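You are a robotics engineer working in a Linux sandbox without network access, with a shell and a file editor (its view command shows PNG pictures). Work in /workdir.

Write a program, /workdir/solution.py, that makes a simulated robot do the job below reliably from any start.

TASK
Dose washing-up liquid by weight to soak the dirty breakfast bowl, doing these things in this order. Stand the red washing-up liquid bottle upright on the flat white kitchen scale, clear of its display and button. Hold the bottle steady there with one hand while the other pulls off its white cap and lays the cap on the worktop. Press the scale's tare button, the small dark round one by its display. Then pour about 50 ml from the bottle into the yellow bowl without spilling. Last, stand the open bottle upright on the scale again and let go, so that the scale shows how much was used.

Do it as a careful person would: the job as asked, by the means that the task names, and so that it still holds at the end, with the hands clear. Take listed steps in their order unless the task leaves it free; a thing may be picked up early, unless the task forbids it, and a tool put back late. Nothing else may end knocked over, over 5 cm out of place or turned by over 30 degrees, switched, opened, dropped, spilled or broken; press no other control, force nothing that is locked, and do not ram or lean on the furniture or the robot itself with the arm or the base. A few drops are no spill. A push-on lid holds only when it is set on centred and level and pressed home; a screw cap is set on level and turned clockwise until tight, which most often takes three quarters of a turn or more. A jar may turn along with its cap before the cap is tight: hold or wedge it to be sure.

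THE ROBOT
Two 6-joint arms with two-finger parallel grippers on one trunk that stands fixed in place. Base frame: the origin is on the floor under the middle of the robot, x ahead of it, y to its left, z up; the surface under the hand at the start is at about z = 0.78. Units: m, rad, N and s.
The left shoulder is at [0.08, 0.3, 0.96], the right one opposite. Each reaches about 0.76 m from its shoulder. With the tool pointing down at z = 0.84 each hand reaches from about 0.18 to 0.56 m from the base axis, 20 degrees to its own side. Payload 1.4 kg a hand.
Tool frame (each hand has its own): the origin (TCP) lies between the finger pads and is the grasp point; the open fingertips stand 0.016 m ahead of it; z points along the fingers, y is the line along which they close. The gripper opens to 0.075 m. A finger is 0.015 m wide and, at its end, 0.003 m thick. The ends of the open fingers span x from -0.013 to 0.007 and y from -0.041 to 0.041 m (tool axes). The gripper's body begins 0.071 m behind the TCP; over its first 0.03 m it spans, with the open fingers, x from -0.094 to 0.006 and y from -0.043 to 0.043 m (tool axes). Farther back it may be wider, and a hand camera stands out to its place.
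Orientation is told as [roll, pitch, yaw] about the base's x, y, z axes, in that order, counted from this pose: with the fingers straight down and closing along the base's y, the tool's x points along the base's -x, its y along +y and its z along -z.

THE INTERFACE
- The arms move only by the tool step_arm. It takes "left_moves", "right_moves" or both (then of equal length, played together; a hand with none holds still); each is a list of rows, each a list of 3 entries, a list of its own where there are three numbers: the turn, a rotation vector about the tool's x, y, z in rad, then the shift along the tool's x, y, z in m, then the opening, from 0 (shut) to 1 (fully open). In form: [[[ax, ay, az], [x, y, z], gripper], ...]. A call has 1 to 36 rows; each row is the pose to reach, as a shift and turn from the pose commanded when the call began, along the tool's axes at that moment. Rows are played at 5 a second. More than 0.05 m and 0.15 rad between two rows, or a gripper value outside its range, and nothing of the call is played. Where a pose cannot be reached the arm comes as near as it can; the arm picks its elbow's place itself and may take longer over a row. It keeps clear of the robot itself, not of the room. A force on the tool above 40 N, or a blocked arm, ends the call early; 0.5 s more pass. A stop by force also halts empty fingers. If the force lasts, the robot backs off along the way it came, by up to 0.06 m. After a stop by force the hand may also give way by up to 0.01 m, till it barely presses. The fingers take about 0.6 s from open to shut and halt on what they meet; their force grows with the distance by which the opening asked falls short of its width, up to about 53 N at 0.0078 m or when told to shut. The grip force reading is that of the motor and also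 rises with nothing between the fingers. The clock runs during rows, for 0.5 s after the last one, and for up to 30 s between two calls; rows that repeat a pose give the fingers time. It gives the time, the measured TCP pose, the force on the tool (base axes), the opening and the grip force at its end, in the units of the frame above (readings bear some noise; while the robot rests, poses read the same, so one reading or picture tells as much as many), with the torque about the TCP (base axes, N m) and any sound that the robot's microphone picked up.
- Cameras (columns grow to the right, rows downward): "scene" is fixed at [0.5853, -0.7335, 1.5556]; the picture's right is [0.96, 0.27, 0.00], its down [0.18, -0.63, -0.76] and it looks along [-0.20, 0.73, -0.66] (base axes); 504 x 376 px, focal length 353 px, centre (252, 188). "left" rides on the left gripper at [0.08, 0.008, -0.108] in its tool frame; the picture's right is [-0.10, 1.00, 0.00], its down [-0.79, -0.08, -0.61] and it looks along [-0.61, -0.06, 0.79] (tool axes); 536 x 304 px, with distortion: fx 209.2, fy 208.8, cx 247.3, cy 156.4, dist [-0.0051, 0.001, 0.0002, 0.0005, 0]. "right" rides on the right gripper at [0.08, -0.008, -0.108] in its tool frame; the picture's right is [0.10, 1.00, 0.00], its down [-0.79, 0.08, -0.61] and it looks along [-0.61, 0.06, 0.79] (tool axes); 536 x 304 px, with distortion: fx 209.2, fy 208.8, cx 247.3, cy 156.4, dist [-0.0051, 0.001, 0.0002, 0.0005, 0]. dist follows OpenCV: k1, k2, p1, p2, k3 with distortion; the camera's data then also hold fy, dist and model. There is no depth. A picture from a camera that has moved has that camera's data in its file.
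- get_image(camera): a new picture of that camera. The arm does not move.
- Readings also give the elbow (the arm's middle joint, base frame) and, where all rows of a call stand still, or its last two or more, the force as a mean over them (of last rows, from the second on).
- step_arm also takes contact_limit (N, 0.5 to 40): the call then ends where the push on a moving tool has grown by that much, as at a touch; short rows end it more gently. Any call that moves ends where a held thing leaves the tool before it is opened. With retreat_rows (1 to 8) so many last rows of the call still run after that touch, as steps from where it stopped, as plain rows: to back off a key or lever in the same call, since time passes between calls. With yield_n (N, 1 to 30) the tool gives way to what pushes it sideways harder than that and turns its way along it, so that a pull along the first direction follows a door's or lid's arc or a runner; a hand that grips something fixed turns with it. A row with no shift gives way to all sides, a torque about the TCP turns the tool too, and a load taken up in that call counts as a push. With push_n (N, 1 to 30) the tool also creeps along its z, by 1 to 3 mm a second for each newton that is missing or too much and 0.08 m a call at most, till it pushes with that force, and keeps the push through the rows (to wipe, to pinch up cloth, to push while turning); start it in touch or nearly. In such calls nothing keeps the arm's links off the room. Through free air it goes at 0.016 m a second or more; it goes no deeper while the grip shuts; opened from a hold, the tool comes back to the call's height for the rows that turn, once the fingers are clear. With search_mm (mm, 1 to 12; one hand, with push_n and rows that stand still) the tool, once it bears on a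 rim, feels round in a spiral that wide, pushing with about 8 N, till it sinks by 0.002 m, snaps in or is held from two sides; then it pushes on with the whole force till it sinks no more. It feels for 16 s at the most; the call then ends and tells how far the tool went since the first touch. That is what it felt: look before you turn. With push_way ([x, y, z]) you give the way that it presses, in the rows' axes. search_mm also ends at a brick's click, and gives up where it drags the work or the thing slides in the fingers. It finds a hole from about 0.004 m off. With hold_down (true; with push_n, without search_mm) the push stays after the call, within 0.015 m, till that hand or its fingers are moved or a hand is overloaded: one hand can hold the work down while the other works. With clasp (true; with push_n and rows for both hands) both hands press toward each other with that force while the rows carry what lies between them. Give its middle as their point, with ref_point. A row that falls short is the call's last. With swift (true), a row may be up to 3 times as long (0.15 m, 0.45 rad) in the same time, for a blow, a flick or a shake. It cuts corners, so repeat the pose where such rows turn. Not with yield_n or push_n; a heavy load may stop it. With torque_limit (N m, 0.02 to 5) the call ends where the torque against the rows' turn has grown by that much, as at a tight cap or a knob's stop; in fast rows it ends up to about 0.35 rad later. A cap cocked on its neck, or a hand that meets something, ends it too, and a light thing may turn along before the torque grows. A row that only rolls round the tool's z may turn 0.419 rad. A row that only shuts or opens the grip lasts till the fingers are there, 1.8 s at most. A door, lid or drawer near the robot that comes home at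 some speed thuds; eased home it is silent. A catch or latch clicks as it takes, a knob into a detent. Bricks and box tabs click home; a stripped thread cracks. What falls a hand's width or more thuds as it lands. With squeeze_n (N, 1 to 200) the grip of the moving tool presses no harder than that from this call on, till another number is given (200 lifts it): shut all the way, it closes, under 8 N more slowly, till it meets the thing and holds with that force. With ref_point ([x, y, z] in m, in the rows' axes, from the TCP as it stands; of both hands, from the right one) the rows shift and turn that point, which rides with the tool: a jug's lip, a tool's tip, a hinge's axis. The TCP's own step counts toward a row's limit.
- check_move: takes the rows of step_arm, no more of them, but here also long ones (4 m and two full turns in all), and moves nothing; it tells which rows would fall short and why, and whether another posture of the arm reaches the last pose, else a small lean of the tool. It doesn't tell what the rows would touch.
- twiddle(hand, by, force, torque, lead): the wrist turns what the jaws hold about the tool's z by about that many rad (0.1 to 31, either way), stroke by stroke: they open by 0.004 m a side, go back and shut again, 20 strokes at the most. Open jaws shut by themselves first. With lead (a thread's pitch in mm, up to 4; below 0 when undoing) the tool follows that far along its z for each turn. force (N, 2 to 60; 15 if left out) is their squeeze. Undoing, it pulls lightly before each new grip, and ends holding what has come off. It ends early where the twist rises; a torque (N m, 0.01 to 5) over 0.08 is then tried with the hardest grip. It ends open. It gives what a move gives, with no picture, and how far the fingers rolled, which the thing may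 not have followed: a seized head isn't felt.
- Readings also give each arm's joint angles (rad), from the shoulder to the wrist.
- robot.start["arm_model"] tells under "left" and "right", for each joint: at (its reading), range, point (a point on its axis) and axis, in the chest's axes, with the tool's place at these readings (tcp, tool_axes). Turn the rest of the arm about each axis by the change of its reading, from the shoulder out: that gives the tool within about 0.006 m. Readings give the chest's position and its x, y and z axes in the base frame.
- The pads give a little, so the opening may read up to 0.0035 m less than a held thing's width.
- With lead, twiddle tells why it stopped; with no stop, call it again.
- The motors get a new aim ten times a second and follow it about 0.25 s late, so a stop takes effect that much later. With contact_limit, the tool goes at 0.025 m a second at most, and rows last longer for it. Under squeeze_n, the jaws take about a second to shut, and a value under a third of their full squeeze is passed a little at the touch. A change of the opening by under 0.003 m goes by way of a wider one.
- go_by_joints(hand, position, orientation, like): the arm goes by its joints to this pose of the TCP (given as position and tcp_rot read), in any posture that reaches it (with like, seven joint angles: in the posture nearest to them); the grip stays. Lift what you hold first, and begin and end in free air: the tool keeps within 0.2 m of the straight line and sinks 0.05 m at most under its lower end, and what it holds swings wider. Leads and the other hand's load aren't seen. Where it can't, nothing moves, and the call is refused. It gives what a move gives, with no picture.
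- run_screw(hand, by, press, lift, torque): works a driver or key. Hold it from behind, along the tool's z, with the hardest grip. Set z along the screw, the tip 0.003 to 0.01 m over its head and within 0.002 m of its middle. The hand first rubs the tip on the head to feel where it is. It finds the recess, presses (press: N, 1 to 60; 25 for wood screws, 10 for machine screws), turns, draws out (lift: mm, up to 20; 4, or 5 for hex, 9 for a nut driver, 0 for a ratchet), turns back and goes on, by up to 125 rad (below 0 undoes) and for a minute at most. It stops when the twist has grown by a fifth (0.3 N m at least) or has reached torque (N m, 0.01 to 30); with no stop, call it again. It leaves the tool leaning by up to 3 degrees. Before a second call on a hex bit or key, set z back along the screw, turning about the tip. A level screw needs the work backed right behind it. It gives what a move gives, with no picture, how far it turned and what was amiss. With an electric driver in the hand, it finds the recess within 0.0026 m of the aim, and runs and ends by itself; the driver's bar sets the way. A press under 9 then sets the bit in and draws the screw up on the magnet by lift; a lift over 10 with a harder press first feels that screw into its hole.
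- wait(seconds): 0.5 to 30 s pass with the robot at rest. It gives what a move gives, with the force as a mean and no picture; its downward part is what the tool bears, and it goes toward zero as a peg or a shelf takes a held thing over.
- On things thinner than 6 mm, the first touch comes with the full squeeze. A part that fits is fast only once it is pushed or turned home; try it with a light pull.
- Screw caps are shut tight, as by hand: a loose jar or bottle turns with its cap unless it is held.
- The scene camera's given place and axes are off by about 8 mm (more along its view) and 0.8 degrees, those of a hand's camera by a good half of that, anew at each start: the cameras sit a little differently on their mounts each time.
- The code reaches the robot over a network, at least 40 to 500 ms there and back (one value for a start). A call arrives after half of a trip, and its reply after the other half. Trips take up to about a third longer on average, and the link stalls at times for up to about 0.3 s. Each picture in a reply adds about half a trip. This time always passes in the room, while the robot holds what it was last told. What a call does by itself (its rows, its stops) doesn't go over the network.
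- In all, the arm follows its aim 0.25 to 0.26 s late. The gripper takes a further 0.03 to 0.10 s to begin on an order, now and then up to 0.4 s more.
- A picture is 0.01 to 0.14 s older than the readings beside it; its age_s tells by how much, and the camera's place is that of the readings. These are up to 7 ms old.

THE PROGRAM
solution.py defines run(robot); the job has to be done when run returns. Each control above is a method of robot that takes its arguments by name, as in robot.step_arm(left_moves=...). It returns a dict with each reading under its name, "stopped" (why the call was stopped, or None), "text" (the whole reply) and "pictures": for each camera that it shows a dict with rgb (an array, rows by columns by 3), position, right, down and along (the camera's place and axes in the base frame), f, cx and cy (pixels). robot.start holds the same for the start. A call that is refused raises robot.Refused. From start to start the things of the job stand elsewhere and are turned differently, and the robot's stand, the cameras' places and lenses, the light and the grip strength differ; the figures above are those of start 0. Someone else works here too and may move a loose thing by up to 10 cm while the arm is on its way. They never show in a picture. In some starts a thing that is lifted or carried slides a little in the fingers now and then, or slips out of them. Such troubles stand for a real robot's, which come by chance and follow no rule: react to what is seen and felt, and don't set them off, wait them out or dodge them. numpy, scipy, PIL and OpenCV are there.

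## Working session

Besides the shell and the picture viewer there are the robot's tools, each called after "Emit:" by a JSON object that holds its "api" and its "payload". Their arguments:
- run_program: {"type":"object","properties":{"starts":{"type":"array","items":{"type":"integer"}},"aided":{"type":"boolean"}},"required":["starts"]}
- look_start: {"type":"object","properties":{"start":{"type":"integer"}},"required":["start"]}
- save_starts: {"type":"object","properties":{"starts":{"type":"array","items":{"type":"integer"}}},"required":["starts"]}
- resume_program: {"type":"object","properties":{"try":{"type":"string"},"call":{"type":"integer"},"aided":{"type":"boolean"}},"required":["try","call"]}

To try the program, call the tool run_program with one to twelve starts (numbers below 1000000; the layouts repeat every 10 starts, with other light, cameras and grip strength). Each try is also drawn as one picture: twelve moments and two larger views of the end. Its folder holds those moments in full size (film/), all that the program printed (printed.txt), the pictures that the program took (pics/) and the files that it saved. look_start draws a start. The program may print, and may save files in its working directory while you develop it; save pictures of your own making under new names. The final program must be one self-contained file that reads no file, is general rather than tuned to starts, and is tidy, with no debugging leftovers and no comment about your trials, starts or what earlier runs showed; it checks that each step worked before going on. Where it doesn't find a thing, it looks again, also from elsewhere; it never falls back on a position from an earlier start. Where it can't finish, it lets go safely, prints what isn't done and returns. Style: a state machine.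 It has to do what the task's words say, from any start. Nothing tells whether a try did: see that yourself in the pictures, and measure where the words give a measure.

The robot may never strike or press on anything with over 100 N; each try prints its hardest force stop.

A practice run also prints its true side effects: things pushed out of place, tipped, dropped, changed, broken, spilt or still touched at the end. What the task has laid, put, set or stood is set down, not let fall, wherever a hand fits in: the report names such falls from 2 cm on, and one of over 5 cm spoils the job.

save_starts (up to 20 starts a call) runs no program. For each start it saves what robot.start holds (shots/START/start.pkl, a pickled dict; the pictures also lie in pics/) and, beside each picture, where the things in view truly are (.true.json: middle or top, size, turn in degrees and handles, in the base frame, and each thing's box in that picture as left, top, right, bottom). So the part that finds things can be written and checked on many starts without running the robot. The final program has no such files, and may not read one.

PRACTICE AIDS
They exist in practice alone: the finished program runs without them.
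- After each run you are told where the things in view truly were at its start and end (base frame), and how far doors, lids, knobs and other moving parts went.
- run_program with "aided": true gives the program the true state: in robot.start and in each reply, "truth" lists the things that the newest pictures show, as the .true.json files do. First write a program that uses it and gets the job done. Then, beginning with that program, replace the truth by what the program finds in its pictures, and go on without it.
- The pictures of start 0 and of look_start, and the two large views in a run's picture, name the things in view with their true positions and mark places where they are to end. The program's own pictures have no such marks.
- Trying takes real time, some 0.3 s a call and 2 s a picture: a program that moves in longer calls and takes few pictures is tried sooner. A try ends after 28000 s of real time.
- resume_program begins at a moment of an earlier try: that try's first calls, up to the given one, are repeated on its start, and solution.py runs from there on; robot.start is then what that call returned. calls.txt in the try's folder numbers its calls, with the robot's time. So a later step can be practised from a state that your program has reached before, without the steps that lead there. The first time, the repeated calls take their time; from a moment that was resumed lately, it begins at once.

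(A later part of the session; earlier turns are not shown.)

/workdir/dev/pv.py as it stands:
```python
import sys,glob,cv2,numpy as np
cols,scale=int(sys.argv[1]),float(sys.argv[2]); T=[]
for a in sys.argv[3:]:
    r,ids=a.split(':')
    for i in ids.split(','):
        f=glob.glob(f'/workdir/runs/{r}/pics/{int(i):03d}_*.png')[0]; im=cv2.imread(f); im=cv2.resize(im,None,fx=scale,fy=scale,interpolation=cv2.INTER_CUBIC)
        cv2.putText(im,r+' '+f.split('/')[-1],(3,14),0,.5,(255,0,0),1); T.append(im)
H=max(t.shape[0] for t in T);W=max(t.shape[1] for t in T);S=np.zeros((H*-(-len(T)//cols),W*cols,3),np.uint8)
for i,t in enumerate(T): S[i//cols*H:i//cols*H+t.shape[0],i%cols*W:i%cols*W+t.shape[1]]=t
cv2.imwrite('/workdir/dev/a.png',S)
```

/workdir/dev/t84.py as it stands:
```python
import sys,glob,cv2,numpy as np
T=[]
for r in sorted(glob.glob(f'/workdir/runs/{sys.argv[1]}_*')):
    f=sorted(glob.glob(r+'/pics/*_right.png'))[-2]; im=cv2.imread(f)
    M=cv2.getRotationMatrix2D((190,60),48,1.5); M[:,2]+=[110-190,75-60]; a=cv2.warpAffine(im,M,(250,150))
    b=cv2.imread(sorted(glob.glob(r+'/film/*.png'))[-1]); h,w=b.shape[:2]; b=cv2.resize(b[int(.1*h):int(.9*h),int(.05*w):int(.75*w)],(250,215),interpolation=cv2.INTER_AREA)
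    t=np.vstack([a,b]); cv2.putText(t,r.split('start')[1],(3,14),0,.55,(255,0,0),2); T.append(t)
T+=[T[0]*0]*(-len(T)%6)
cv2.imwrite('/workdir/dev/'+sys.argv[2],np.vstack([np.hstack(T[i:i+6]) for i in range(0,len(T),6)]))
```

Emit:
{"api": "run_program", "payload": {"starts": [140,141,142,143,144,145,146,147,148,149,156,158], "aided": false}}

```text
start 140: the program ran to its end; ended at 283 s after 204 calls; force stops 0; side effects: none; picture: runs/029_start140/film.png
truly, at the start (base frame, m): washing-up liquid bottle middle [0.498, 0.271, 0.885], turned -137.0 degrees; kitchen scale pan top [0.64, -0.022, 0.798], turned 0.0 degrees; kitchen scale tare button middle [0.695, -0.126, 0.799], slid to -0.0 (shut 0.0, open 0.002); breakfast bowl middle [0.514, -0.326, 0.814], turned -119.0 degrees; washing-up liquid cap middle [0.498, 0.271, 0.985], turned -137.0 degrees; apple middle [0.68, -0.32, 0.813], turned -90.0 degrees; kitchen scale middle [0.64, -0.04, 0.789], turned 0.0 degrees; top pan unit pan drawer middle [0.679, -0.47, 0.668], slid to 0.0 (shut 0.0, open 0.595); lid middle [0.695, -0.56, 0.839], turned -90.0 degrees; food box middle [0.695, -0.56, 0.81], turned -90.0 degrees; tea bag middle [0.72, 0.295, 0.791]; saucer middle [0.72, 0.295, 0.79], turned -90.0 degrees; plastic cup middle [0.69, 0.48, 0.83], turned -90.0 degrees; rice cooker heat dial middle [0.783, -0.5, 0.832], turned to 210.0 degrees (shut 210.0, open 0.0); teaspoon middle [0.7, 0.405, 0.787], turned 6.0 degrees
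truly, at the end (base frame, m): washing-up liquid bottle middle [0.64, -0.013, 0.903], turned -161.0 degrees; kitchen scale pan top [0.64, -0.022, 0.798], turned 0.0 degrees; kitchen scale tare button middle [0.695, -0.126, 0.799], slid to -0.0 (shut 0.0, open 0.002); breakfast bowl middle [0.514, -0.326, 0.814], turned -119.0 degrees; washing-up liquid cap middle [0.476, -0.05, 0.789], turned -173.0 degrees
truly, parts that move: kitchen scale tare button slides from 0 (shut) to 2 (open) mm: -0 at the start, -0 to 1.4 on the way, -0 at the end; top pan unit pan drawer slides from 0 (shut) to 595 (open) mm: 0 at the start, 0 to 0 on the way, 0 at the end; rice cooker heat dial turns from 210 (shut) to 0 (open) degrees: 210 at the start, 210 to 210 on the way, 210 at the end; syrup pump slides from 0 (shut) to 14 (open) mm: -0 at the start, -0 to -0 on the way, -0 at the end; top cutlery unit drawer slides from 0 (shut) to 595 (open) mm: 0 at the start, 0 to 0 on the way, 0 at the end; dial turns from 0 (shut) to 355 (open) degrees: 0 at the start, 0 to 0 on the way, 0 at the end; crockery cupboard door turns from 0 (shut) to 90 (open) degrees: 0 at the start, 0 to 0 on the way, 0 at the end
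Done: the scale shows that 52 g were used.

start 141: the program ran to its end; ended at 382 s after 206 calls; force stops 0; side effects: none; picture: runs/029_start141/film.png
truly, at the start (base frame, m): washing-up liquid bottle middle [0.398, 0.266, 0.885], turned 131.0 degrees; kitchen scale pan top [0.54, -0.022, 0.798], turned 0.0 degrees; kitchen scale tare button middle [0.595, -0.126, 0.799], slid to -0.0 (shut 0.0, open 0.002); breakfast bowl middle [0.335, -0.252, 0.814], turned -2.0 degrees; washing-up liquid cap middle [0.398, 0.266, 0.985], turned 131.0 degrees; tea bag middle [0.62, 0.295, 0.791]; saucer middle [0.62, 0.295, 0.79], turned -90.0 degrees; teaspoon middle [0.6, 0.405, 0.787], turned 6.0 degrees; apple middle [0.58, -0.32, 0.813], turned -90.0 degrees; plastic cup middle [0.59, 0.48, 0.83], turned -90.0 degrees; syrup pump middle [0.701, 0.47, 0.967], slid to -0.0 (shut 0.0, open 0.014); chocolate syrup bottle middle [0.715, 0.47, 0.86], turned 0.0 degrees; teapot lid middle [0.807, 0.307, 0.909], turned -65.0 degrees; teapot middle [0.805, 0.31, 0.839], turned -65.0 degrees; kitchen scale middle [0.54, -0.04, 0.789], turned 0.0 degrees; lid middle [0.595, -0.56, 0.839], turned -90.0 degrees
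truly, at the end (base frame, m): washing-up liquid bottle middle [0.549, -0.018, 0.903], turned 130.0 degrees; kitchen scale pan top [0.54, -0.022, 0.798], turned 0.0 degrees; kitchen scale tare button middle [0.595, -0.126, 0.799], slid to -0.0 (shut 0.0, open 0.002); breakfast bowl middle [0.335, -0.252, 0.814], turned -2.0 degrees; washing-up liquid cap middle [0.383, -0.04, 0.789], turned 76.0 degrees
truly, parts that move: kitchen scale tare button slides from 0 (shut) to 2 (open) mm: -0 at the start, -0 to 1.8 on the way, -0 at the end; syrup pump slides from 0 (shut) to 14 (open) mm: -0 at the start, -0 to -0 on the way, -0 at the end; dial turns from 0 (shut) to 355 (open) degrees: 0 at the start, 0 to 0 on the way, 0 at the end; rice cooker heat dial turns from 210 (shut) to 0 (open) degrees: 210 at the start, 210 to 210 on the way, 210 at the end
Done: the scale shows that 54 g were used.

start 142: the program ran to its end; ended at 316 s after 204 calls; force stops 0; side effects: none; picture: runs/029_start142/film.png
truly, at the start (base frame, m): washing-up liquid bottle middle [0.436, 0.319, 0.885], turned 62.0 degrees; kitchen scale pan top [0.59, 0.028, 0.798], turned 0.0 degrees; breakfast bowl middle [0.487, -0.276, 0.814], turned 77.0 degrees; apple middle [0.63, -0.27, 0.813], turned -90.0 degrees; washing-up liquid cap middle [0.436, 0.319, 0.985], turned 62.0 degrees; lid middle [0.645, -0.51, 0.839], turned -90.0 degrees; food box middle [0.645, -0.51, 0.81], turned -90.0 degrees; rice cooker heat dial middle [0.733, -0.45, 0.832], turned to 210.0 degrees (shut 210.0, open 0.0); plastic cup middle [0.64, 0.53, 0.83], turned -90.0 degrees; kitchen scale middle [0.59, 0.01, 0.789], turned 0.0 degrees; mug middle [0.65, 0.69, 0.827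], turned -100.0 degrees; top cutlery unit drawer middle [0.629, 0.583, 0.668], slid to 0.0 (shut 0.0, open 0.595); teaspoon middle [0.65, 0.455, 0.787], turned 6.0 degrees
truly, at the end (base frame, m): washing-up liquid bottle middle [0.594, 0.042, 0.903], turned 49.0 degrees; kitchen scale pan top [0.59, 0.028, 0.798], turned 0.0 degrees; kitchen scale tare button middle [0.645, -0.076, 0.799], slid to -0.0 (shut 0.0, open 0.002); breakfast bowl middle [0.487, -0.276, 0.814], turned 77.0 degrees; washing-up liquid cap middle [0.424, 0.016, 0.789], turned 11.0 degrees
truly, parts that move: rice cooker heat dial turns from 210 (shut) to 0 (open) degrees: 210 at the start, 210 to 210 on the way, 210 at the end; top cutlery unit drawer slides from 0 (shut) to 595 (open) mm: 0 at the start, 0 to 0 on the way, 0 at the end; top pan unit pan drawer slides from 0 (shut) to 595 (open) mm: 0 at the start, 0 to 0 on the way, 0 at the end; syrup pump slides from 0 (shut) to 14 (open) mm: -0 at the start, -0 to -0 on the way, -0 at the end; dial turns from 0 (shut) to 355 (open) degrees: 0 at the start, 0 to 0 on the way, 0 at the end; crockery cupboard door turns from 0 (shut) to 90 (open) degrees: 0 at the start, 0 to 0 on the way, 0 at the end; kitchen scale tare button slides from 0 (shut) to 2 (open) mm: -0 at the start, -0 to 0.9 on the way, -0 at the end
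Done: the scale shows that 50 g were used.

start 143: the program ran to its end; ended at 302 s after 207 calls; force stops 0; side effects: none; picture: runs/029_start143/film.png
truly, at the start (base frame, m): washing-up liquid bottle middle [0.45, 0.284, 0.885], turned -15.0 degrees; kitchen scale pan top [0.54, 0.028, 0.798], turned 0.0 degrees; kitchen scale tare button middle [0.595, -0.076, 0.799], slid to -0.0 (shut 0.0, open 0.002); breakfast bowl middle [0.424, -0.259, 0.814], turned -176.0 degrees; washing-up liquid cap middle [0.45, 0.284, 0.985], turned -15.0 degrees; apple middle [0.58, -0.27, 0.813], turned -90.0 degrees; lid middle [0.595, -0.51, 0.839], turned -90.0 degrees; food box middle [0.595, -0.51, 0.81], turned -90.0 degrees; rice cooker heat dial middle [0.683, -0.45, 0.832], turned to 210.0 degrees (shut 210.0, open 0.0); saucer middle [0.62, 0.345, 0.79], turned -90.0 degrees; kitchen scale middle [0.54, 0.01, 0.789], turned 0.0 degrees; plastic cup middle [0.59, 0.53, 0.83], turned -90.0 degrees; rice cooker middle [0.813, -0.45, 0.875], turned -90.0 degrees; rice cooker lid middle [0.813, -0.45, 0.995], turned -90.0 degrees
truly, at the end (base frame, m): washing-up liquid bottle middle [0.547, 0.036, 0.903], turned -18.0 degrees; kitchen scale pan top [0.54, 0.028, 0.798], turned 0.0 degrees; kitchen scale tare button middle [0.595, -0.076, 0.799], slid to -0.0 (shut 0.0, open 0.002); breakfast bowl middle [0.424, -0.259, 0.814], turned -176.0 degrees; washing-up liquid cap middle [0.384, 0.011, 0.789], turned -78.0 degrees
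truly, parts that move: kitchen scale tare button slides from 0 (shut) to 2 (open) mm: -0 at the start, -0 to 0.9 on the way, -0 at the end; rice cooker heat dial turns from 210 (shut) to 0 (open) degrees: 210 at the start, 210 to 210 on the way, 210 at the end; syrup pump slides from 0 (shut) to 14 (open) mm: -0 at the start, -0 to -0 on the way, -0 at the end; dial turns from 0 (shut) to 355 (open) degrees: 0 at the start, 0 to 0 on the way, 0 at the end
Done: the scale shows that 51 g were used.

start 144: the program ran to its end; ended at 323 s after 209 calls; force stops 0; side effects: none; picture: runs/029_start144/film.png
truly, at the start (base frame, m): washing-up liquid bottle middle [0.476, 0.284, 0.885], turned -67.0 degrees; kitchen scale pan top [0.64, 0.028, 0.798], turned 0.0 degrees; kitchen scale tare button middle [0.695, -0.076, 0.799], slid to -0.0 (shut 0.0, open 0.002); breakfast bowl middle [0.436, -0.183, 0.814], turned 100.0 degrees; washing-up liquid cap middle [0.476, 0.284, 0.985], turned -67.0 degrees; apple middle [0.68, -0.27, 0.813], turned -90.0 degrees; lid middle [0.695, -0.51, 0.839], turned -90.0 degrees; food box middle [0.695, -0.51, 0.81], turned -90.0 degrees; top pan unit pan drawer middle [0.679, -0.42, 0.668], slid to 0.0 (shut 0.0, open 0.595); kitchen scale middle [0.64, 0.01, 0.789], turned 0.0 degrees; rice cooker heat dial middle [0.783, -0.45, 0.832], turned to 210.0 degrees (shut 210.0, open 0.0); tea bag middle [0.72, 0.345, 0.791]; saucer middle [0.72, 0.345, 0.79], turned -90.0 degrees
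truly, at the end (base frame, m): washing-up liquid bottle middle [0.647, 0.028, 0.903], turned -72.0 degrees; kitchen scale pan top [0.64, 0.028, 0.798], turned 0.0 degrees; kitchen scale tare button middle [0.695, -0.076, 0.799], slid to -0.0 (shut 0.0, open 0.002); breakfast bowl middle [0.436, -0.183, 0.814], turned 100.0 degrees; washing-up liquid cap middle [0.485, 0.02, 0.789], turned -50.0 degrees
truly, parts that move: kitchen scale tare button slides from 0 (shut) to 2 (open) mm: -0 at the start, -0 to 1.3 on the way, -0 at the end; top pan unit pan drawer slides from 0 (shut) to 595 (open) mm: 0 at the start, 0 to 0 on the way, 0 at the end; rice cooker heat dial turns from 210 (shut) to 0 (open) degrees: 210 at the start, 210 to 210 on the way, 210 at the end; syrup pump slides from 0 (shut) to 14 (open) mm: -0 at the start, -0 to -0 on the way, -0 at the end; top cutlery unit drawer slides from 0 (shut) to 595 (open) mm: 0 at the start, 0 to 0 on the way, 0 at the end; dial turns from 0 (shut) to 355 (open) degrees: 0 at the start, 0 to 0 on the way, 0 at the end
Done: the scale shows that 53 g were used.

start 145: the program ran to its end; ended at 330 s after 210 calls; force stops 0; side effects: none; picture: runs/029_start145/film.png
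truly, at the start (base frame, m): washing-up liquid bottle middle [0.485, 0.211, 0.885], turned -136.0 degrees; kitchen scale pan top [0.64, -0.022, 0.798], turned 0.0 degrees; kitchen scale tare button middle [0.695, -0.126, 0.799], slid to -0.0 (shut 0.0, open 0.002); breakfast bowl middle [0.54, -0.287, 0.814], turned -84.0 degrees; washing-up liquid cap middle [0.485, 0.211, 0.985], turned -136.0 degrees; apple middle [0.68, -0.32, 0.813], turned -90.0 degrees; kitchen scale middle [0.64, -0.04, 0.789], turned 0.0 degrees; top pan unit pan drawer middle [0.679, -0.47, 0.668], slid to 0.0 (shut 0.0, open 0.595); lid middle [0.695, -0.56, 0.839], turned -90.0 degrees; food box middle [0.695, -0.56, 0.81], turned -90.0 degrees; tea bag middle [0.72, 0.295, 0.791]; saucer middle [0.72, 0.295, 0.79], turned -90.0 degrees; plastic cup middle [0.69, 0.48, 0.83], turned -90.0 degrees; rice cooker heat dial middle [0.783, -0.5, 0.832], turned to 210.0 degrees (shut 210.0, open 0.0); teaspoon middle [0.7, 0.405, 0.787], turned 6.0 degrees
truly, at the end (base frame, m): washing-up liquid bottle middle [0.643, -0.019, 0.903], turned -143.0 degrees; kitchen scale pan top [0.64, -0.022, 0.798], turned 0.0 degrees; kitchen scale tare button middle [0.695, -0.126, 0.799], slid to -0.0 (shut 0.0, open 0.002); breakfast bowl middle [0.54, -0.287, 0.814], turned -84.0 degrees; washing-up liquid cap middle [0.489, -0.035, 0.789], turned -177.0 degrees
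truly, parts that move: kitchen scale tare button slides from 0 (shut) to 2 (open) mm: -0 at the start, -0 to 1 on the way, -0 at the end; top pan unit pan drawer slides from 0 (shut) to 595 (open) mm: 0 at the start, 0 to 0 on the way, 0 at the end; rice cooker heat dial turns from 210 (shut) to 0 (open) degrees: 210 at the start, 210 to 210 on the way, 210 at the end; top cutlery unit drawer slides from 0 (shut) to 595 (open) mm: 0 at the start, 0 to 0 on the way, 0 at the end; syrup pump slides from 0 (shut) to 14 (open) mm: -0 at the start, -0 to -0 on the way, -0 at the end; dial turns from 0 (shut) to 355 (open) degrees: 0 at the start, 0 to 0 on the way, 0 at the end; crockery cupboard door turns from 0 (shut) to 90 (open) degrees: 0 at the start, 0 to 0 on the way, 0 at the end
Done: the scale shows that 51 g were used.

start 146: the program ran to its end; ended at 394 s after 299 calls; force stops 0; side effects: none; picture: runs/029_start146/film.png
truly, at the start (base frame, m): washing-up liquid bottle middle [0.471, 0.287, 0.885], turned 136.0 degrees; kitchen scale pan top [0.54, 0.028, 0.798], turned 0.0 degrees; kitchen scale tare button middle [0.595, -0.076, 0.799], slid to -0.0 (shut 0.0, open 0.002); breakfast bowl middle [0.448, -0.214, 0.814], turned -6.0 degrees; washing-up liquid cap middle [0.471, 0.287, 0.985], turned 136.0 degrees; apple middle [0.58, -0.27, 0.813], turned -90.0 degrees; lid middle [0.595, -0.51, 0.839], turned -90.0 degrees; food box middle [0.595, -0.51, 0.81], turned -90.0 degrees; rice cooker heat dial middle [0.683, -0.45, 0.832], turned to 210.0 degrees (shut 210.0, open 0.0); tea bag middle [0.62, 0.345, 0.791]; saucer middle [0.62, 0.345, 0.79], turned -90.0 degrees; kitchen scale middle [0.54, 0.01, 0.789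], turned 0.0 degrees; plastic cup middle [0.59, 0.53, 0.83], turned -90.0 degrees; rice cooker middle [0.813, -0.45, 0.875], turned -90.0 degrees
truly, at the end (base frame, m): washing-up liquid bottle middle [0.548, 0.039, 0.903], turned 125.0 degrees; kitchen scale pan top [0.54, 0.028, 0.798], turned 0.0 degrees; kitchen scale tare button middle [0.595, -0.076, 0.799], slid to -0.0 (shut 0.0, open 0.002); breakfast bowl middle [0.448, -0.214, 0.814], turned -6.0 degrees; washing-up liquid cap middle [0.386, 0.011, 0.789], turned 94.0 degrees
truly, parts that move: kitchen scale tare button slides from 0 (shut) to 2 (open) mm: -0 at the start, -0 to 1.2 on the way, -0 at the end; rice cooker heat dial turns from 210 (shut) to 0 (open) degrees: 210 at the start, 210 to 210 on the way, 210 at the end; syrup pump slides from 0 (shut) to 14 (open) mm: -0 at the start, -0 to -0 on the way, -0 at the end; dial turns from 0 (shut) to 355 (open) degrees: 0 at the start, 0 to 0 on the way, 0 at the end; crockery cupboard door turns from 0 (shut) to 90 (open) degrees: 0 at the start, 0 to 0 on the way, 0 at the end
Setback in place: the bottle has slid down in the fingers
Setback in lift: the load has slid down in the fingers
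Done: the scale shows that 49 g were used.

start 147: the program ran to its end; ended at 358 s after 208 calls; force stops 0; side effects: none; picture: runs/029_start147/film.png
truly, at the start (base frame, m): washing-up liquid bottle middle [0.403, 0.222, 0.885], turned 36.0 degrees; kitchen scale pan top [0.59, 0.028, 0.798], turned 0.0 degrees; kitchen scale tare button middle [0.645, -0.076, 0.799], slid to -0.0 (shut 0.0, open 0.002); breakfast bowl middle [0.482, -0.293, 0.814], turned -103.0 degrees; washing-up liquid cap middle [0.403, 0.222, 0.985], turned 36.0 degrees; tea bag middle [0.67, 0.345, 0.791]; saucer middle [0.67, 0.345, 0.79], turned -90.0 degrees; apple middle [0.63, -0.27, 0.813], turned -90.0 degrees; teaspoon middle [0.65, 0.455, 0.787], turned 6.0 degrees; plastic cup middle [0.64, 0.53, 0.83], turned -90.0 degrees; kitchen scale middle [0.59, 0.01, 0.789], turned 0.0 degrees; lid middle [0.645, -0.51, 0.839], turned -90.0 degrees; food box middle [0.645, -0.51, 0.81], turned -90.0 degrees; syrup pump middle [0.751, 0.52, 0.967], slid to -0.0 (shut 0.0, open 0.014); chocolate syrup bottle middle [0.765, 0.52, 0.86], turned 0.0 degrees; measuring jug middle [0.83, 0.15, 0.852], turned -60.0 degrees
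truly, at the end (base frame, m): washing-up liquid bottle middle [0.595, 0.031, 0.903], turned 46.0 degrees; kitchen scale pan top [0.59, 0.028, 0.798], turned 0.0 degrees; kitchen scale tare button middle [0.645, -0.076, 0.799], slid to -0.0 (shut 0.0, open 0.002); breakfast bowl middle [0.482, -0.293, 0.814], turned -103.0 degrees; washing-up liquid cap middle [0.436, 0.011, 0.789], turned 13.0 degrees
truly, parts that move: kitchen scale tare button slides from 0 (shut) to 2 (open) mm: -0 at the start, -0 to 0.9 on the way, -0 at the end; syrup pump slides from 0 (shut) to 14 (open) mm: -0 at the start, -0 to -0 on the way, -0 at the end; rice cooker heat dial turns from 210 (shut) to 0 (open) degrees: 210 at the start, 210 to 210 on the way, 210 at the end; top pan unit pan drawer slides from 0 (shut) to 595 (open) mm: 0 at the start, 0 to 0 on the way, 0 at the end; dial turns from 0 (shut) to 355 (open) degrees: 0 at the start, 0 to 0 on the way, 0 at the end; crockery cupboard door turns from 0 (shut) to 90 (open) degrees: 0 at the start, 0 to 0 on the way, 0 at the end
Done: the scale shows that 53 g were used.

start 148: the program ran to its end; ended at 322 s after 200 calls; force stops 0; side effects: none; picture: runs/029_start148/film.png
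truly, at the start (base frame, m): washing-up liquid bottle middle [0.444, 0.301, 0.885], turned -97.0 degrees; kitchen scale pan top [0.59, 0.078, 0.798], turned 0.0 degrees; kitchen scale tare button middle [0.645, -0.026, 0.799], slid to -0.0 (shut 0.0, open 0.002); breakfast bowl middle [0.436, -0.174, 0.814], turned 144.0 degrees; apple middle [0.63, -0.22, 0.813], turned -90.0 degrees; lid middle [0.645, -0.46, 0.839], turned -90.0 degrees; food box middle [0.645, -0.46, 0.81], turned -90.0 degrees; washing-up liquid cap middle [0.444, 0.301, 0.985], turned -97.0 degrees; rice cooker heat dial middle [0.733, -0.4, 0.832], turned to 210.0 degrees (shut 210.0, open 0.0); kitchen scale middle [0.59, 0.06, 0.789], turned 0.0 degrees; teaspoon middle [0.65, 0.505, 0.787], turned 6.0 degrees; mug middle [0.65, 0.74, 0.827], turned -100.0 degrees; top cutlery unit drawer middle [0.629, 0.633, 0.668], slid to 0.0 (shut 0.0, open 0.595)
truly, at the end (base frame, m): washing-up liquid bottle middle [0.595, 0.09, 0.903], turned -86.0 degrees; kitchen scale pan top [0.59, 0.078, 0.798], turned 0.0 degrees; breakfast bowl middle [0.436, -0.174, 0.814], turned 144.0 degrees; washing-up liquid cap middle [0.427, 0.049, 0.789], turned -124.0 degrees
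truly, parts that move: kitchen scale tare button slides from 0 (shut) to 2 (open) mm: -0 at the start, -0 to 0.7 on the way, -0 at the end; rice cooker heat dial turns from 210 (shut) to 0 (open) degrees: 210 at the start, 210 to 210 on the way, 210 at the end; top cutlery unit drawer slides from 0 (shut) to 595 (open) mm: 0 at the start, 0 to 0 on the way, 0 at the end; top pan unit pan drawer slides from 0 (shut) to 595 (open) mm: 0 at the start, 0 to 0 on the way, 0 at the end; syrup pump slides from 0 (shut) to 14 (open) mm: -0 at the start, -0 to -0 on the way, -0 at the end; dial turns from 0 (shut) to 355 (open) degrees: 0 at the start, 0 to 0 on the way, 0 at the end
Done: the scale shows that 52 g were used.

start 149: the program ran to its end; ended at 299 s after 215 calls; force stops 0; side effects: none; picture: runs/029_start149/film.png
truly, at the start (base frame, m): washing-up liquid bottle middle [0.558, 0.229, 0.885], turned 62.0 degrees; kitchen scale pan top [0.64, -0.022, 0.798], turned 0.0 degrees; kitchen scale tare button middle [0.695, -0.126, 0.799], slid to -0.0 (shut 0.0, open 0.002); breakfast bowl middle [0.488, -0.33, 0.814], turned -16.0 degrees; washing-up liquid cap middle [0.558, 0.229, 0.985], turned 62.0 degrees; apple middle [0.68, -0.32, 0.813], turned -90.0 degrees; tea bag middle [0.72, 0.295, 0.791]; saucer middle [0.72, 0.295, 0.79], turned -90.0 degrees; plastic cup middle [0.69, 0.48, 0.83], turned -90.0 degrees; teaspoon middle [0.7, 0.405, 0.787], turned 6.0 degrees; kitchen scale middle [0.64, -0.04, 0.789], turned 0.0 degrees; lid middle [0.695, -0.56, 0.839], turned -90.0 degrees; food box middle [0.695, -0.56, 0.81], turned -90.0 degrees; rice cooker heat dial middle [0.783, -0.5, 0.832], turned to 210.0 degrees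 (shut 210.0, open 0.0)
truly, at the end (base frame, m): washing-up liquid bottle middle [0.642, -0.02, 0.903], turned 42.0 degrees; kitchen scale pan top [0.64, -0.022, 0.798], turned 0.0 degrees; kitchen scale tare button middle [0.695, -0.126, 0.799], slid to -0.0 (shut 0.0, open 0.002); breakfast bowl middle [0.488, -0.33, 0.814], turned -16.0 degrees; washing-up liquid cap middle [0.474, -0.072, 0.789], turned -6.0 degrees
truly, parts that move: kitchen scale tare button slides from 0 (shut) to 2 (open) mm: -0 at the start, -0 to 1 on the way, -0 at the end; rice cooker heat dial turns from 210 (shut) to 0 (open) degrees: 210 at the start, 210 to 210 on the way, 210 at the end; top pan unit pan drawer slides from 0 (shut) to 595 (open) mm: 0 at the start, 0 to 0 on the way, 0 at the end; syrup pump slides from 0 (shut) to 14 (open) mm: -0 at the start, -0 to -0 on the way, -0 at the end; top cutlery unit drawer slides from 0 (shut) to 595 (open) mm: 0 at the start, 0 to 0 on the way, 0 at the end; dial turns from 0 (shut) to 355 (open) degrees: 0 at the start, 0 to 0 on the way, 0 at the end
Done: the scale shows that 49 g were used.

start 156: the program ran to its end; ended at 319 s after 200 calls; force stops 0; side effects: none; picture: runs/029_start156/film.png
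truly, at the start (base frame, m): washing-up liquid bottle middle [0.471, 0.287, 0.885], turned 136.0 degrees; kitchen scale pan top [0.54, 0.028, 0.798], turned 0.0 degrees; kitchen scale tare button middle [0.595, -0.076, 0.799], slid to -0.0 (shut 0.0, open 0.002); breakfast bowl middle [0.448, -0.214, 0.814], turned -6.0 degrees; washing-up liquid cap middle [0.471, 0.287, 0.985], turned 136.0 degrees; apple middle [0.58, -0.27, 0.813], turned -90.0 degrees; lid middle [0.595, -0.51, 0.839], turned -90.0 degrees; food box middle [0.595, -0.51, 0.81], turned -90.0 degrees; rice cooker heat dial middle [0.683, -0.45, 0.832], turned to 210.0 degrees (shut 210.0, open 0.0); tea bag middle [0.62, 0.345, 0.791]; saucer middle [0.62, 0.345, 0.79], turned -90.0 degrees; kitchen scale middle [0.54, 0.01, 0.789], turned 0.0 degrees; plastic cup middle [0.59, 0.53, 0.83], turned -90.0 degrees; rice cooker middle [0.813, -0.45, 0.875], turned -90.0 degrees
truly, at the end (base frame, m): washing-up liquid bottle middle [0.545, 0.034, 0.903], turned 114.0 degrees; kitchen scale pan top [0.54, 0.028, 0.798], turned 0.0 degrees; kitchen scale tare button middle [0.595, -0.076, 0.799], slid to -0.0 (shut 0.0, open 0.002); breakfast bowl middle [0.448, -0.214, 0.814], turned -6.0 degrees; washing-up liquid cap middle [0.387, 0.003, 0.789], turned 91.0 degrees
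truly, parts that move: kitchen scale tare button slides from 0 (shut) to 2 (open) mm: -0 at the start, -0 to 1.1 on the way, -0 at the end; rice cooker heat dial turns from 210 (shut) to 0 (open) degrees: 210 at the start, 210 to 210 on the way, 210 at the end; syrup pump slides from 0 (shut) to 14 (open) mm: -0 at the start, -0 to -0 on the way, -0 at the end; dial turns from 0 (shut) to 355 (open) degrees: 0 at the start, 0 to 0 on the way, 0 at the end
Done: the scale shows that 51 g were used.

start 158: the program ran to its end; ended at 311 s after 200 calls; force stops 0; side effects: none; picture: runs/029_start158/film.png
truly, at the start (base frame, m): washing-up liquid bottle middle [0.444, 0.301, 0.885], turned -97.0 degrees; kitchen scale pan top [0.59, 0.078, 0.798], turned 0.0 degrees; kitchen scale tare button middle [0.645, -0.026, 0.799], slid to -0.0 (shut 0.0, open 0.002); breakfast bowl middle [0.436, -0.174, 0.814], turned 144.0 degrees; apple middle [0.63, -0.22, 0.813], turned -90.0 degrees; lid middle [0.645, -0.46, 0.839], turned -90.0 degrees; food box middle [0.645, -0.46, 0.81], turned -90.0 degrees; washing-up liquid cap middle [0.444, 0.301, 0.985], turned -97.0 degrees; rice cooker heat dial middle [0.733, -0.4, 0.832], turned to 210.0 degrees (shut 210.0, open 0.0); kitchen scale middle [0.59, 0.06, 0.789], turned 0.0 degrees; teaspoon middle [0.65, 0.505, 0.787], turned 6.0 degrees; mug middle [0.65, 0.74, 0.827], turned -100.0 degrees; top cutlery unit drawer middle [0.629, 0.633, 0.668], slid to 0.0 (shut 0.0, open 0.595)
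truly, at the end (base frame, m): washing-up liquid bottle middle [0.594, 0.091, 0.903], turned -84.0 degrees; kitchen scale pan top [0.59, 0.078, 0.798], turned 0.0 degrees; breakfast bowl middle [0.436, -0.174, 0.814], turned 144.0 degrees; washing-up liquid cap middle [0.431, 0.062, 0.789], turned -111.0 degrees
truly, parts that move: kitchen scale tare button slides from 0 (shut) to 2 (open) mm: -0 at the start, -0 to 1.3 on the way, -0 at the end; rice cooker heat dial turns from 210 (shut) to 0 (open) degrees: 210 at the start, 210 to 210 on the way, 210 at the end; top cutlery unit drawer slides from 0 (shut) to 595 (open) mm: 0 at the start, 0 to 0 on the way, 0 at the end; top pan unit pan drawer slides from 0 (shut) to 595 (open) mm: 0 at the start, 0 to 0 on the way, 0 at the end; syrup pump slides from 0 (shut) to 14 (open) mm: -0 at the start, -0 to -0 on the way, -0 at the end; dial turns from 0 (shut) to 355 (open) degrees: 0 at the start, 0 to 0 on the way, 0 at the end
Done: the scale shows that 52 g were used.
```

```bash
cd /workdir && python3 dev/t84.py 029 a.png; ls runs/029_start146/pics/*.png | xargs -n1 basename | tr '\n' ' '; head -c 1500 runs/029_start146/calls.txt
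```

```text
000_left.png 000_right.png 000_scene.png 003_left.png 007_right.png 010_scene.png 013_left.png 015_left.png 017_left.png 022_left.png 027_scene.png 029_scene.png 041_scene.png 043_left.png 045_left.png 048_left.png 052_left.png 057_scene.png 059_scene.png 061_scene.png 074_scene.png 076_left.png 078_left.png 081_left.png 085_left.png 093_right.png 096_right.png 098_right.png 103_right.png 114_scene.png 137_right.png 140_right.png 150_right.png 152_right.png 156_right.png 158_right.png 161_right.png 164_right.png 170_scene.png 184_scene.png 186_right.png 188_right.png 191_right.png 194_right.png 198_scene.png 200_scene.png 203_scene.png 204_right.png 207_left.png 210_left.png 214_left.png 216_left.png 218_left.png 220_left.png 222_left.png 225_left.png 227_left.png 229_left.png 231_left.png 233_left.png 235_left.png 238_left.png 240_left.png 242_left.png 244_left.png 246_left.png 248_left.png 251_left.png 253_left.png 256_left.png 259_left.png 263_left.png 266_left.png 269_left.png 273_left.png 276_left.png 279_left.png 282_left.png 286_left.png 289_left.png 292_left.png 296_left.png 299_left.png 302_left.png 307_right.png 308_scene.png 310_scene.png 322_scene.png 326_right.png 328_right.png 331_right.png 1 2.2 s step_arm
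2 3.5 s step_arm
3 3.6 s get_image
4 5.8 s step_arm
5 7.6 s step_arm
6 7.7 s get_image
7 9.1 s step_arm
8 10.5 s step_arm
9 10.6 s get_image
10 15.6 s step_arm
11 15.7 s get_image
12 16.9 s step_arm
13 17.0 s get_image
14 18.6 s step_arm
15 18.7 s get_image
16 19.8 s step_arm
17 20.5 s step_arm
18 21.4 s step_arm
19 21.4 s get_image
20 22.9 s step_arm
21 23.7 s step_arm
22 24.5 s step_arm
23 26.0 s step_arm
24 26.0 s get_image
25 28.0 s step_arm
26 28.1 s get_image
27 29.3 s step_arm
28 30.2 s step_arm
29 31.2 s step_arm
30 32.2 s step_arm
31 33.1 s step_arm
32 33.9 s step_arm
33 34.8 s step_arm
34 37.0 s step_arm
35 40.8 s step_arm
36 40.9 s get_image
37 44.3 s step_arm
38 44.4 s get_image
39 45.7 s step_arm
40 45.7 s get_image
41 47.5 s step_arm
42 47.5 s get_image
43 48.6 s step_arm
44 49.3 s step_arm
45 50.1 s step_arm
46 50.2 s get_image
47 51.6 s step_arm
48 52.4 s step_arm
49 53.8 s step_arm
50 53.9 s get_image
51 55.9 s step_arm
52 55.9 s get_image
53 59.8 s step_arm
54 59.8 s get_image
55 61.0 s step_arm
56 62.0 s step_arm
57 62.9 s step_arm
58 63.9 s step_arm
59 64.9 s step_arm
60 65.8 s step_arm
61 66.6 s step_arm
62 67.5 s step_arm
63 69.8 s step_arm
64 73.8 s step_arm
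65 73.8 s get_image
66 77.4 s step_arm
67 77.5 s get_image
68 78.7 s step_arm
69 78.8 s get_image
70 80.7 s step_arm
71 80.7 s get_image
72 81.8 s step_arm
73 82.5 s step_arm
74 83.3 s step_arm
75 83.4 s get_image
76 84.8 s step_arm
77 85.6 s step_arm
78 87.0 s step_arm
79 87.8 s st
```

View /workdir/dev/a.png

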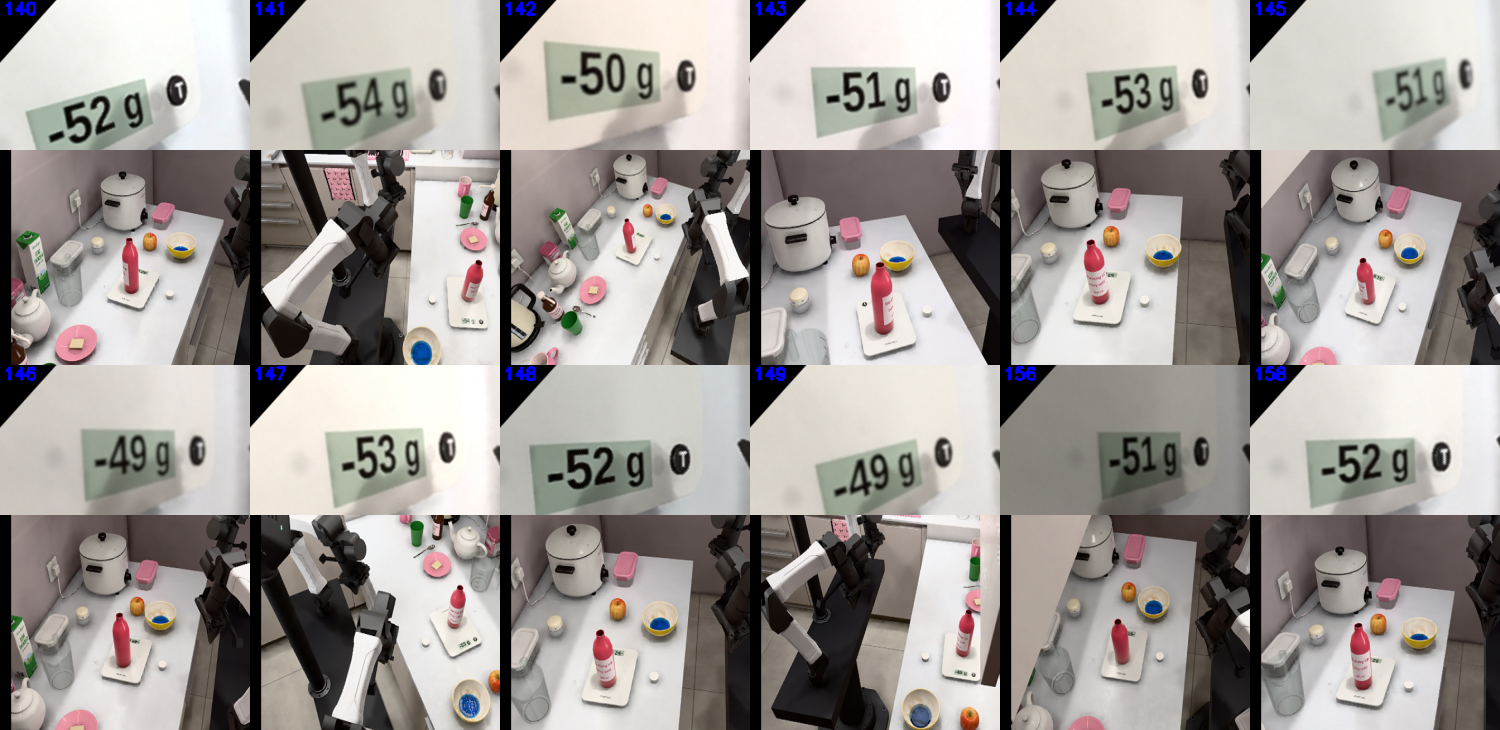

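View /workdir/runs/029_start146/film.png

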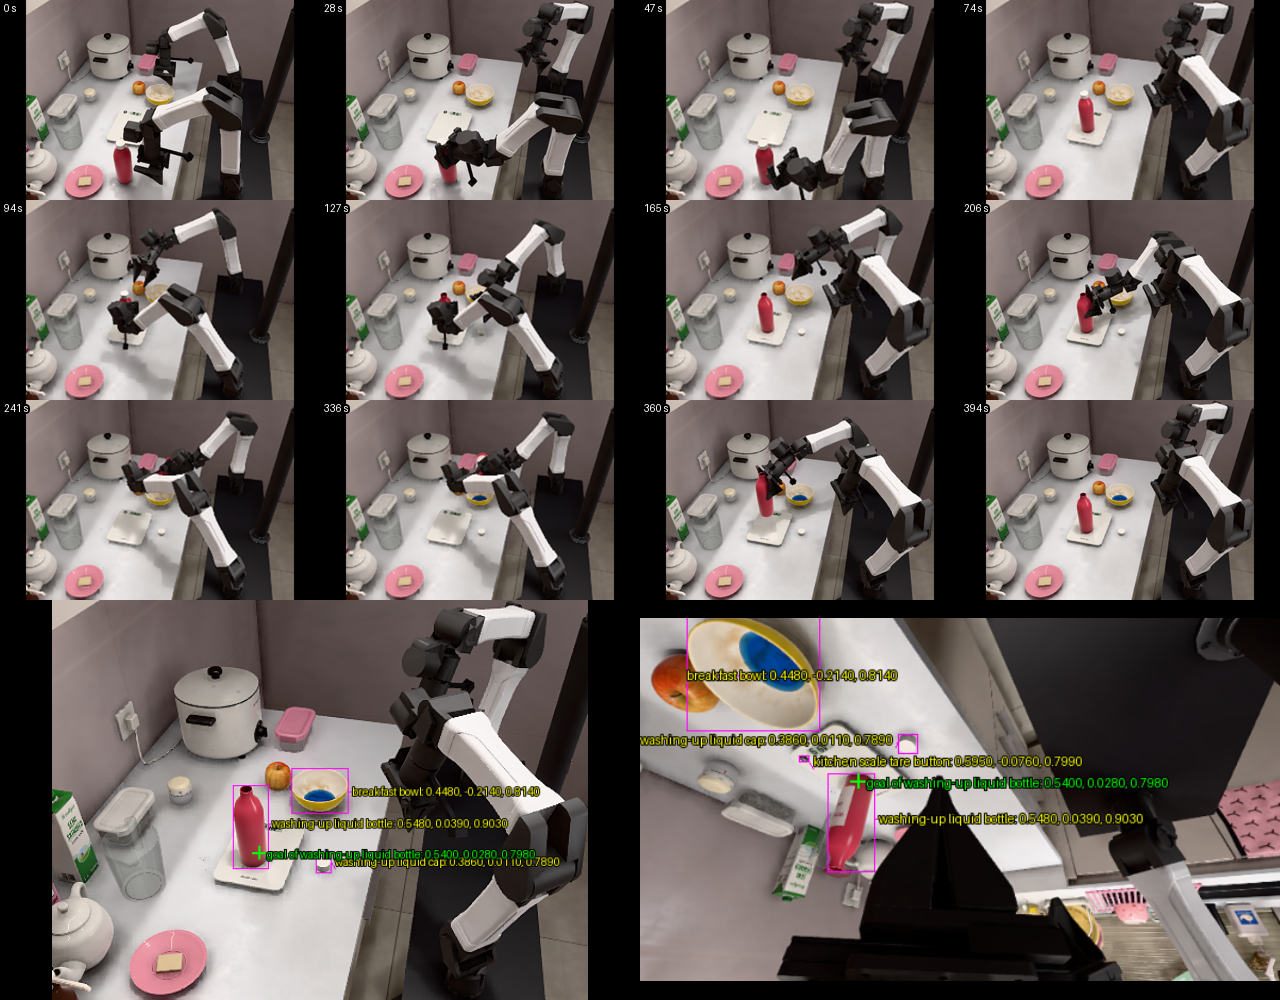

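```bash
cd /workdir && python3 dev/pv.py 3 0.9 029_start146:27,29,41,170,184,200
```

```text
(no output)
```

View /workdir/dev/a.png

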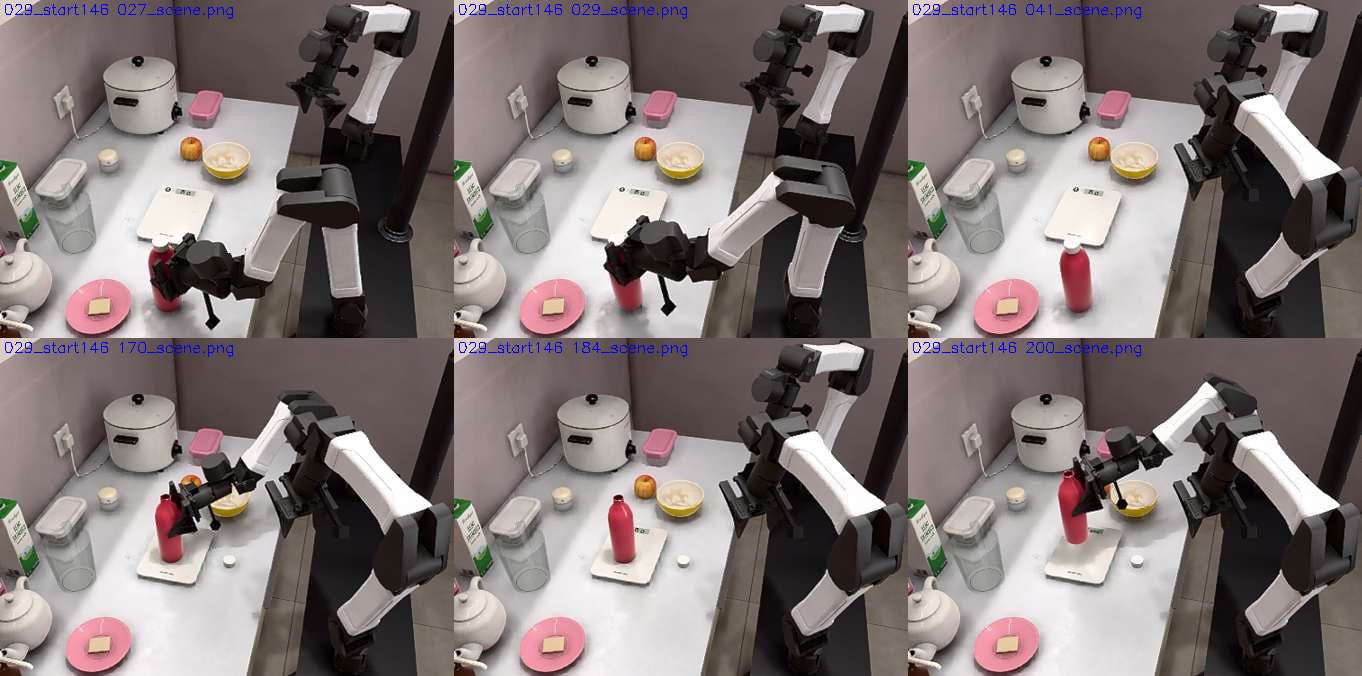

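```bash
cd /workdir && cmp solution.py dev/sol029.py && echo same-as-run; grep -nE "open\(|pickle|truth|\.q\b|\.dbg|imwrite|\.save|start ?[0-9]|trial|TODO|debug" solution.py; grep -n "print(\|ImageFont" solution.py; python3 - <<'E'
import ast,re,collections
s=open('/workdir/solution.py').read(); t=ast.parse(s)
words=collections.Counter(re.findall(r'[A-Za-z_]\w*',s))
names=set()
for n in ast.walk(t):
    if isinstance(n,(ast.FunctionDef,ast.ClassDef)): names.add(n.name)
    elif isinstance(n,ast.Name) and isinstance(n.ctx,ast.Store): names.add(n.id)
    elif isinstance(n,ast.Attribute) and isinstance(n.ctx,ast.Store): names.add(n.attr)
    elif isinstance(n,ast.alias): names.add((n.asname or n.name).split('.')[-1])
print('used once:',[n for n in names if words[n]<2])
for f in ast.walk(t):
    if isinstance(f,ast.FunctionDef):
        st={n.id for n in ast.walk(f) if isinstance(n,ast.Name) and isinstance(n.ctx,ast.Store)}|{a.arg for a in f.args.args}
        ld={n.id for n in ast.walk(f) if isinstance(n,ast.Name) and isinstance(n.ctx,ast.Load)}
        if st-ld-{'_','self'}: print(f.name,st-ld)
E
grep -n "#" solution.py | cut -c1-150
```

```text
same-as-run
15:from PIL import Image, ImageDraw, ImageFont
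730:    text, sheet, font = f"{grams} g", Image.new("L", (240, 96)), ImageFont.load_default(80)
1166:                print(f"Setback in {state.__name__}: {trouble}")
1174:            print("Not done: " + "; ".join(undone) + ".")
1176:            print(f"Done: the scale shows that {self.used} g were used.")
used once: []
25:DIP = np.array([4, 2, 0.7, 0, 4, 8, 8, 8]) * DEG  # how far each row of a dip stays short of its tilt
26:HAND_DROOP = 3 * DEG  # how much lower than its reading a hand on the soft wrist tends to point
29:# Shapes of the things, in metres.
37:# Millilitres in the bowl, by the pool's radius and by its shade (green over blue), which deepens as it fills.
42:# Parts of the scale, from the middle of its display; x runs along the lettering.
49:# ---------------------------------------------------------------- geometry
190:# ---------------------------------------------------------------- pictures
365:# ---------------------------------------------------------------- finding things
439:    from_below = (view.place - feet[:, None]) @ axis < 0.17  # the shoulder then gleams, and the top's near edge shows
719:    button &= np.linalg.norm(places - BUTTON - [0.003, 0, 0], axis=-1) > 0.0035  # its white letter
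734:        if letter == "1":  # on the display it has a foot
787:# ---------------------------------------------------------------- arms
988:# ---------------------------------------------------------------- planning
998:# How high a hand takes the bottle, how wide that is there, the open fingers' gap, and their best turn inward and dip.
1047:        self.sag = None  # how much lower the scene camera showed the bottle before it was lifted
1048:        self.pivot = grasp.dip  # the bottle's angle in the fingers, as the hand's camera last showed it
1083:        self.camera_axes = None  # those of the watching camera, as the bottle's neck last showed them
1141:# ---------------------------------------------------------------- the job
1150:        self.bottle = self.bowl = self.scale = None  # the bottle's foot, the bowl's rim, a Scale
1154:        self.used = None  # grams, where the scale has shown them since the last pour
1155:        self.pool = self.pool_error = 0.0  # millilitres as the camera sees them, and what the scale adds to that
1178:    # States, in the order in which they come.
1358:    # Looking.
1479:    # Handling.
```

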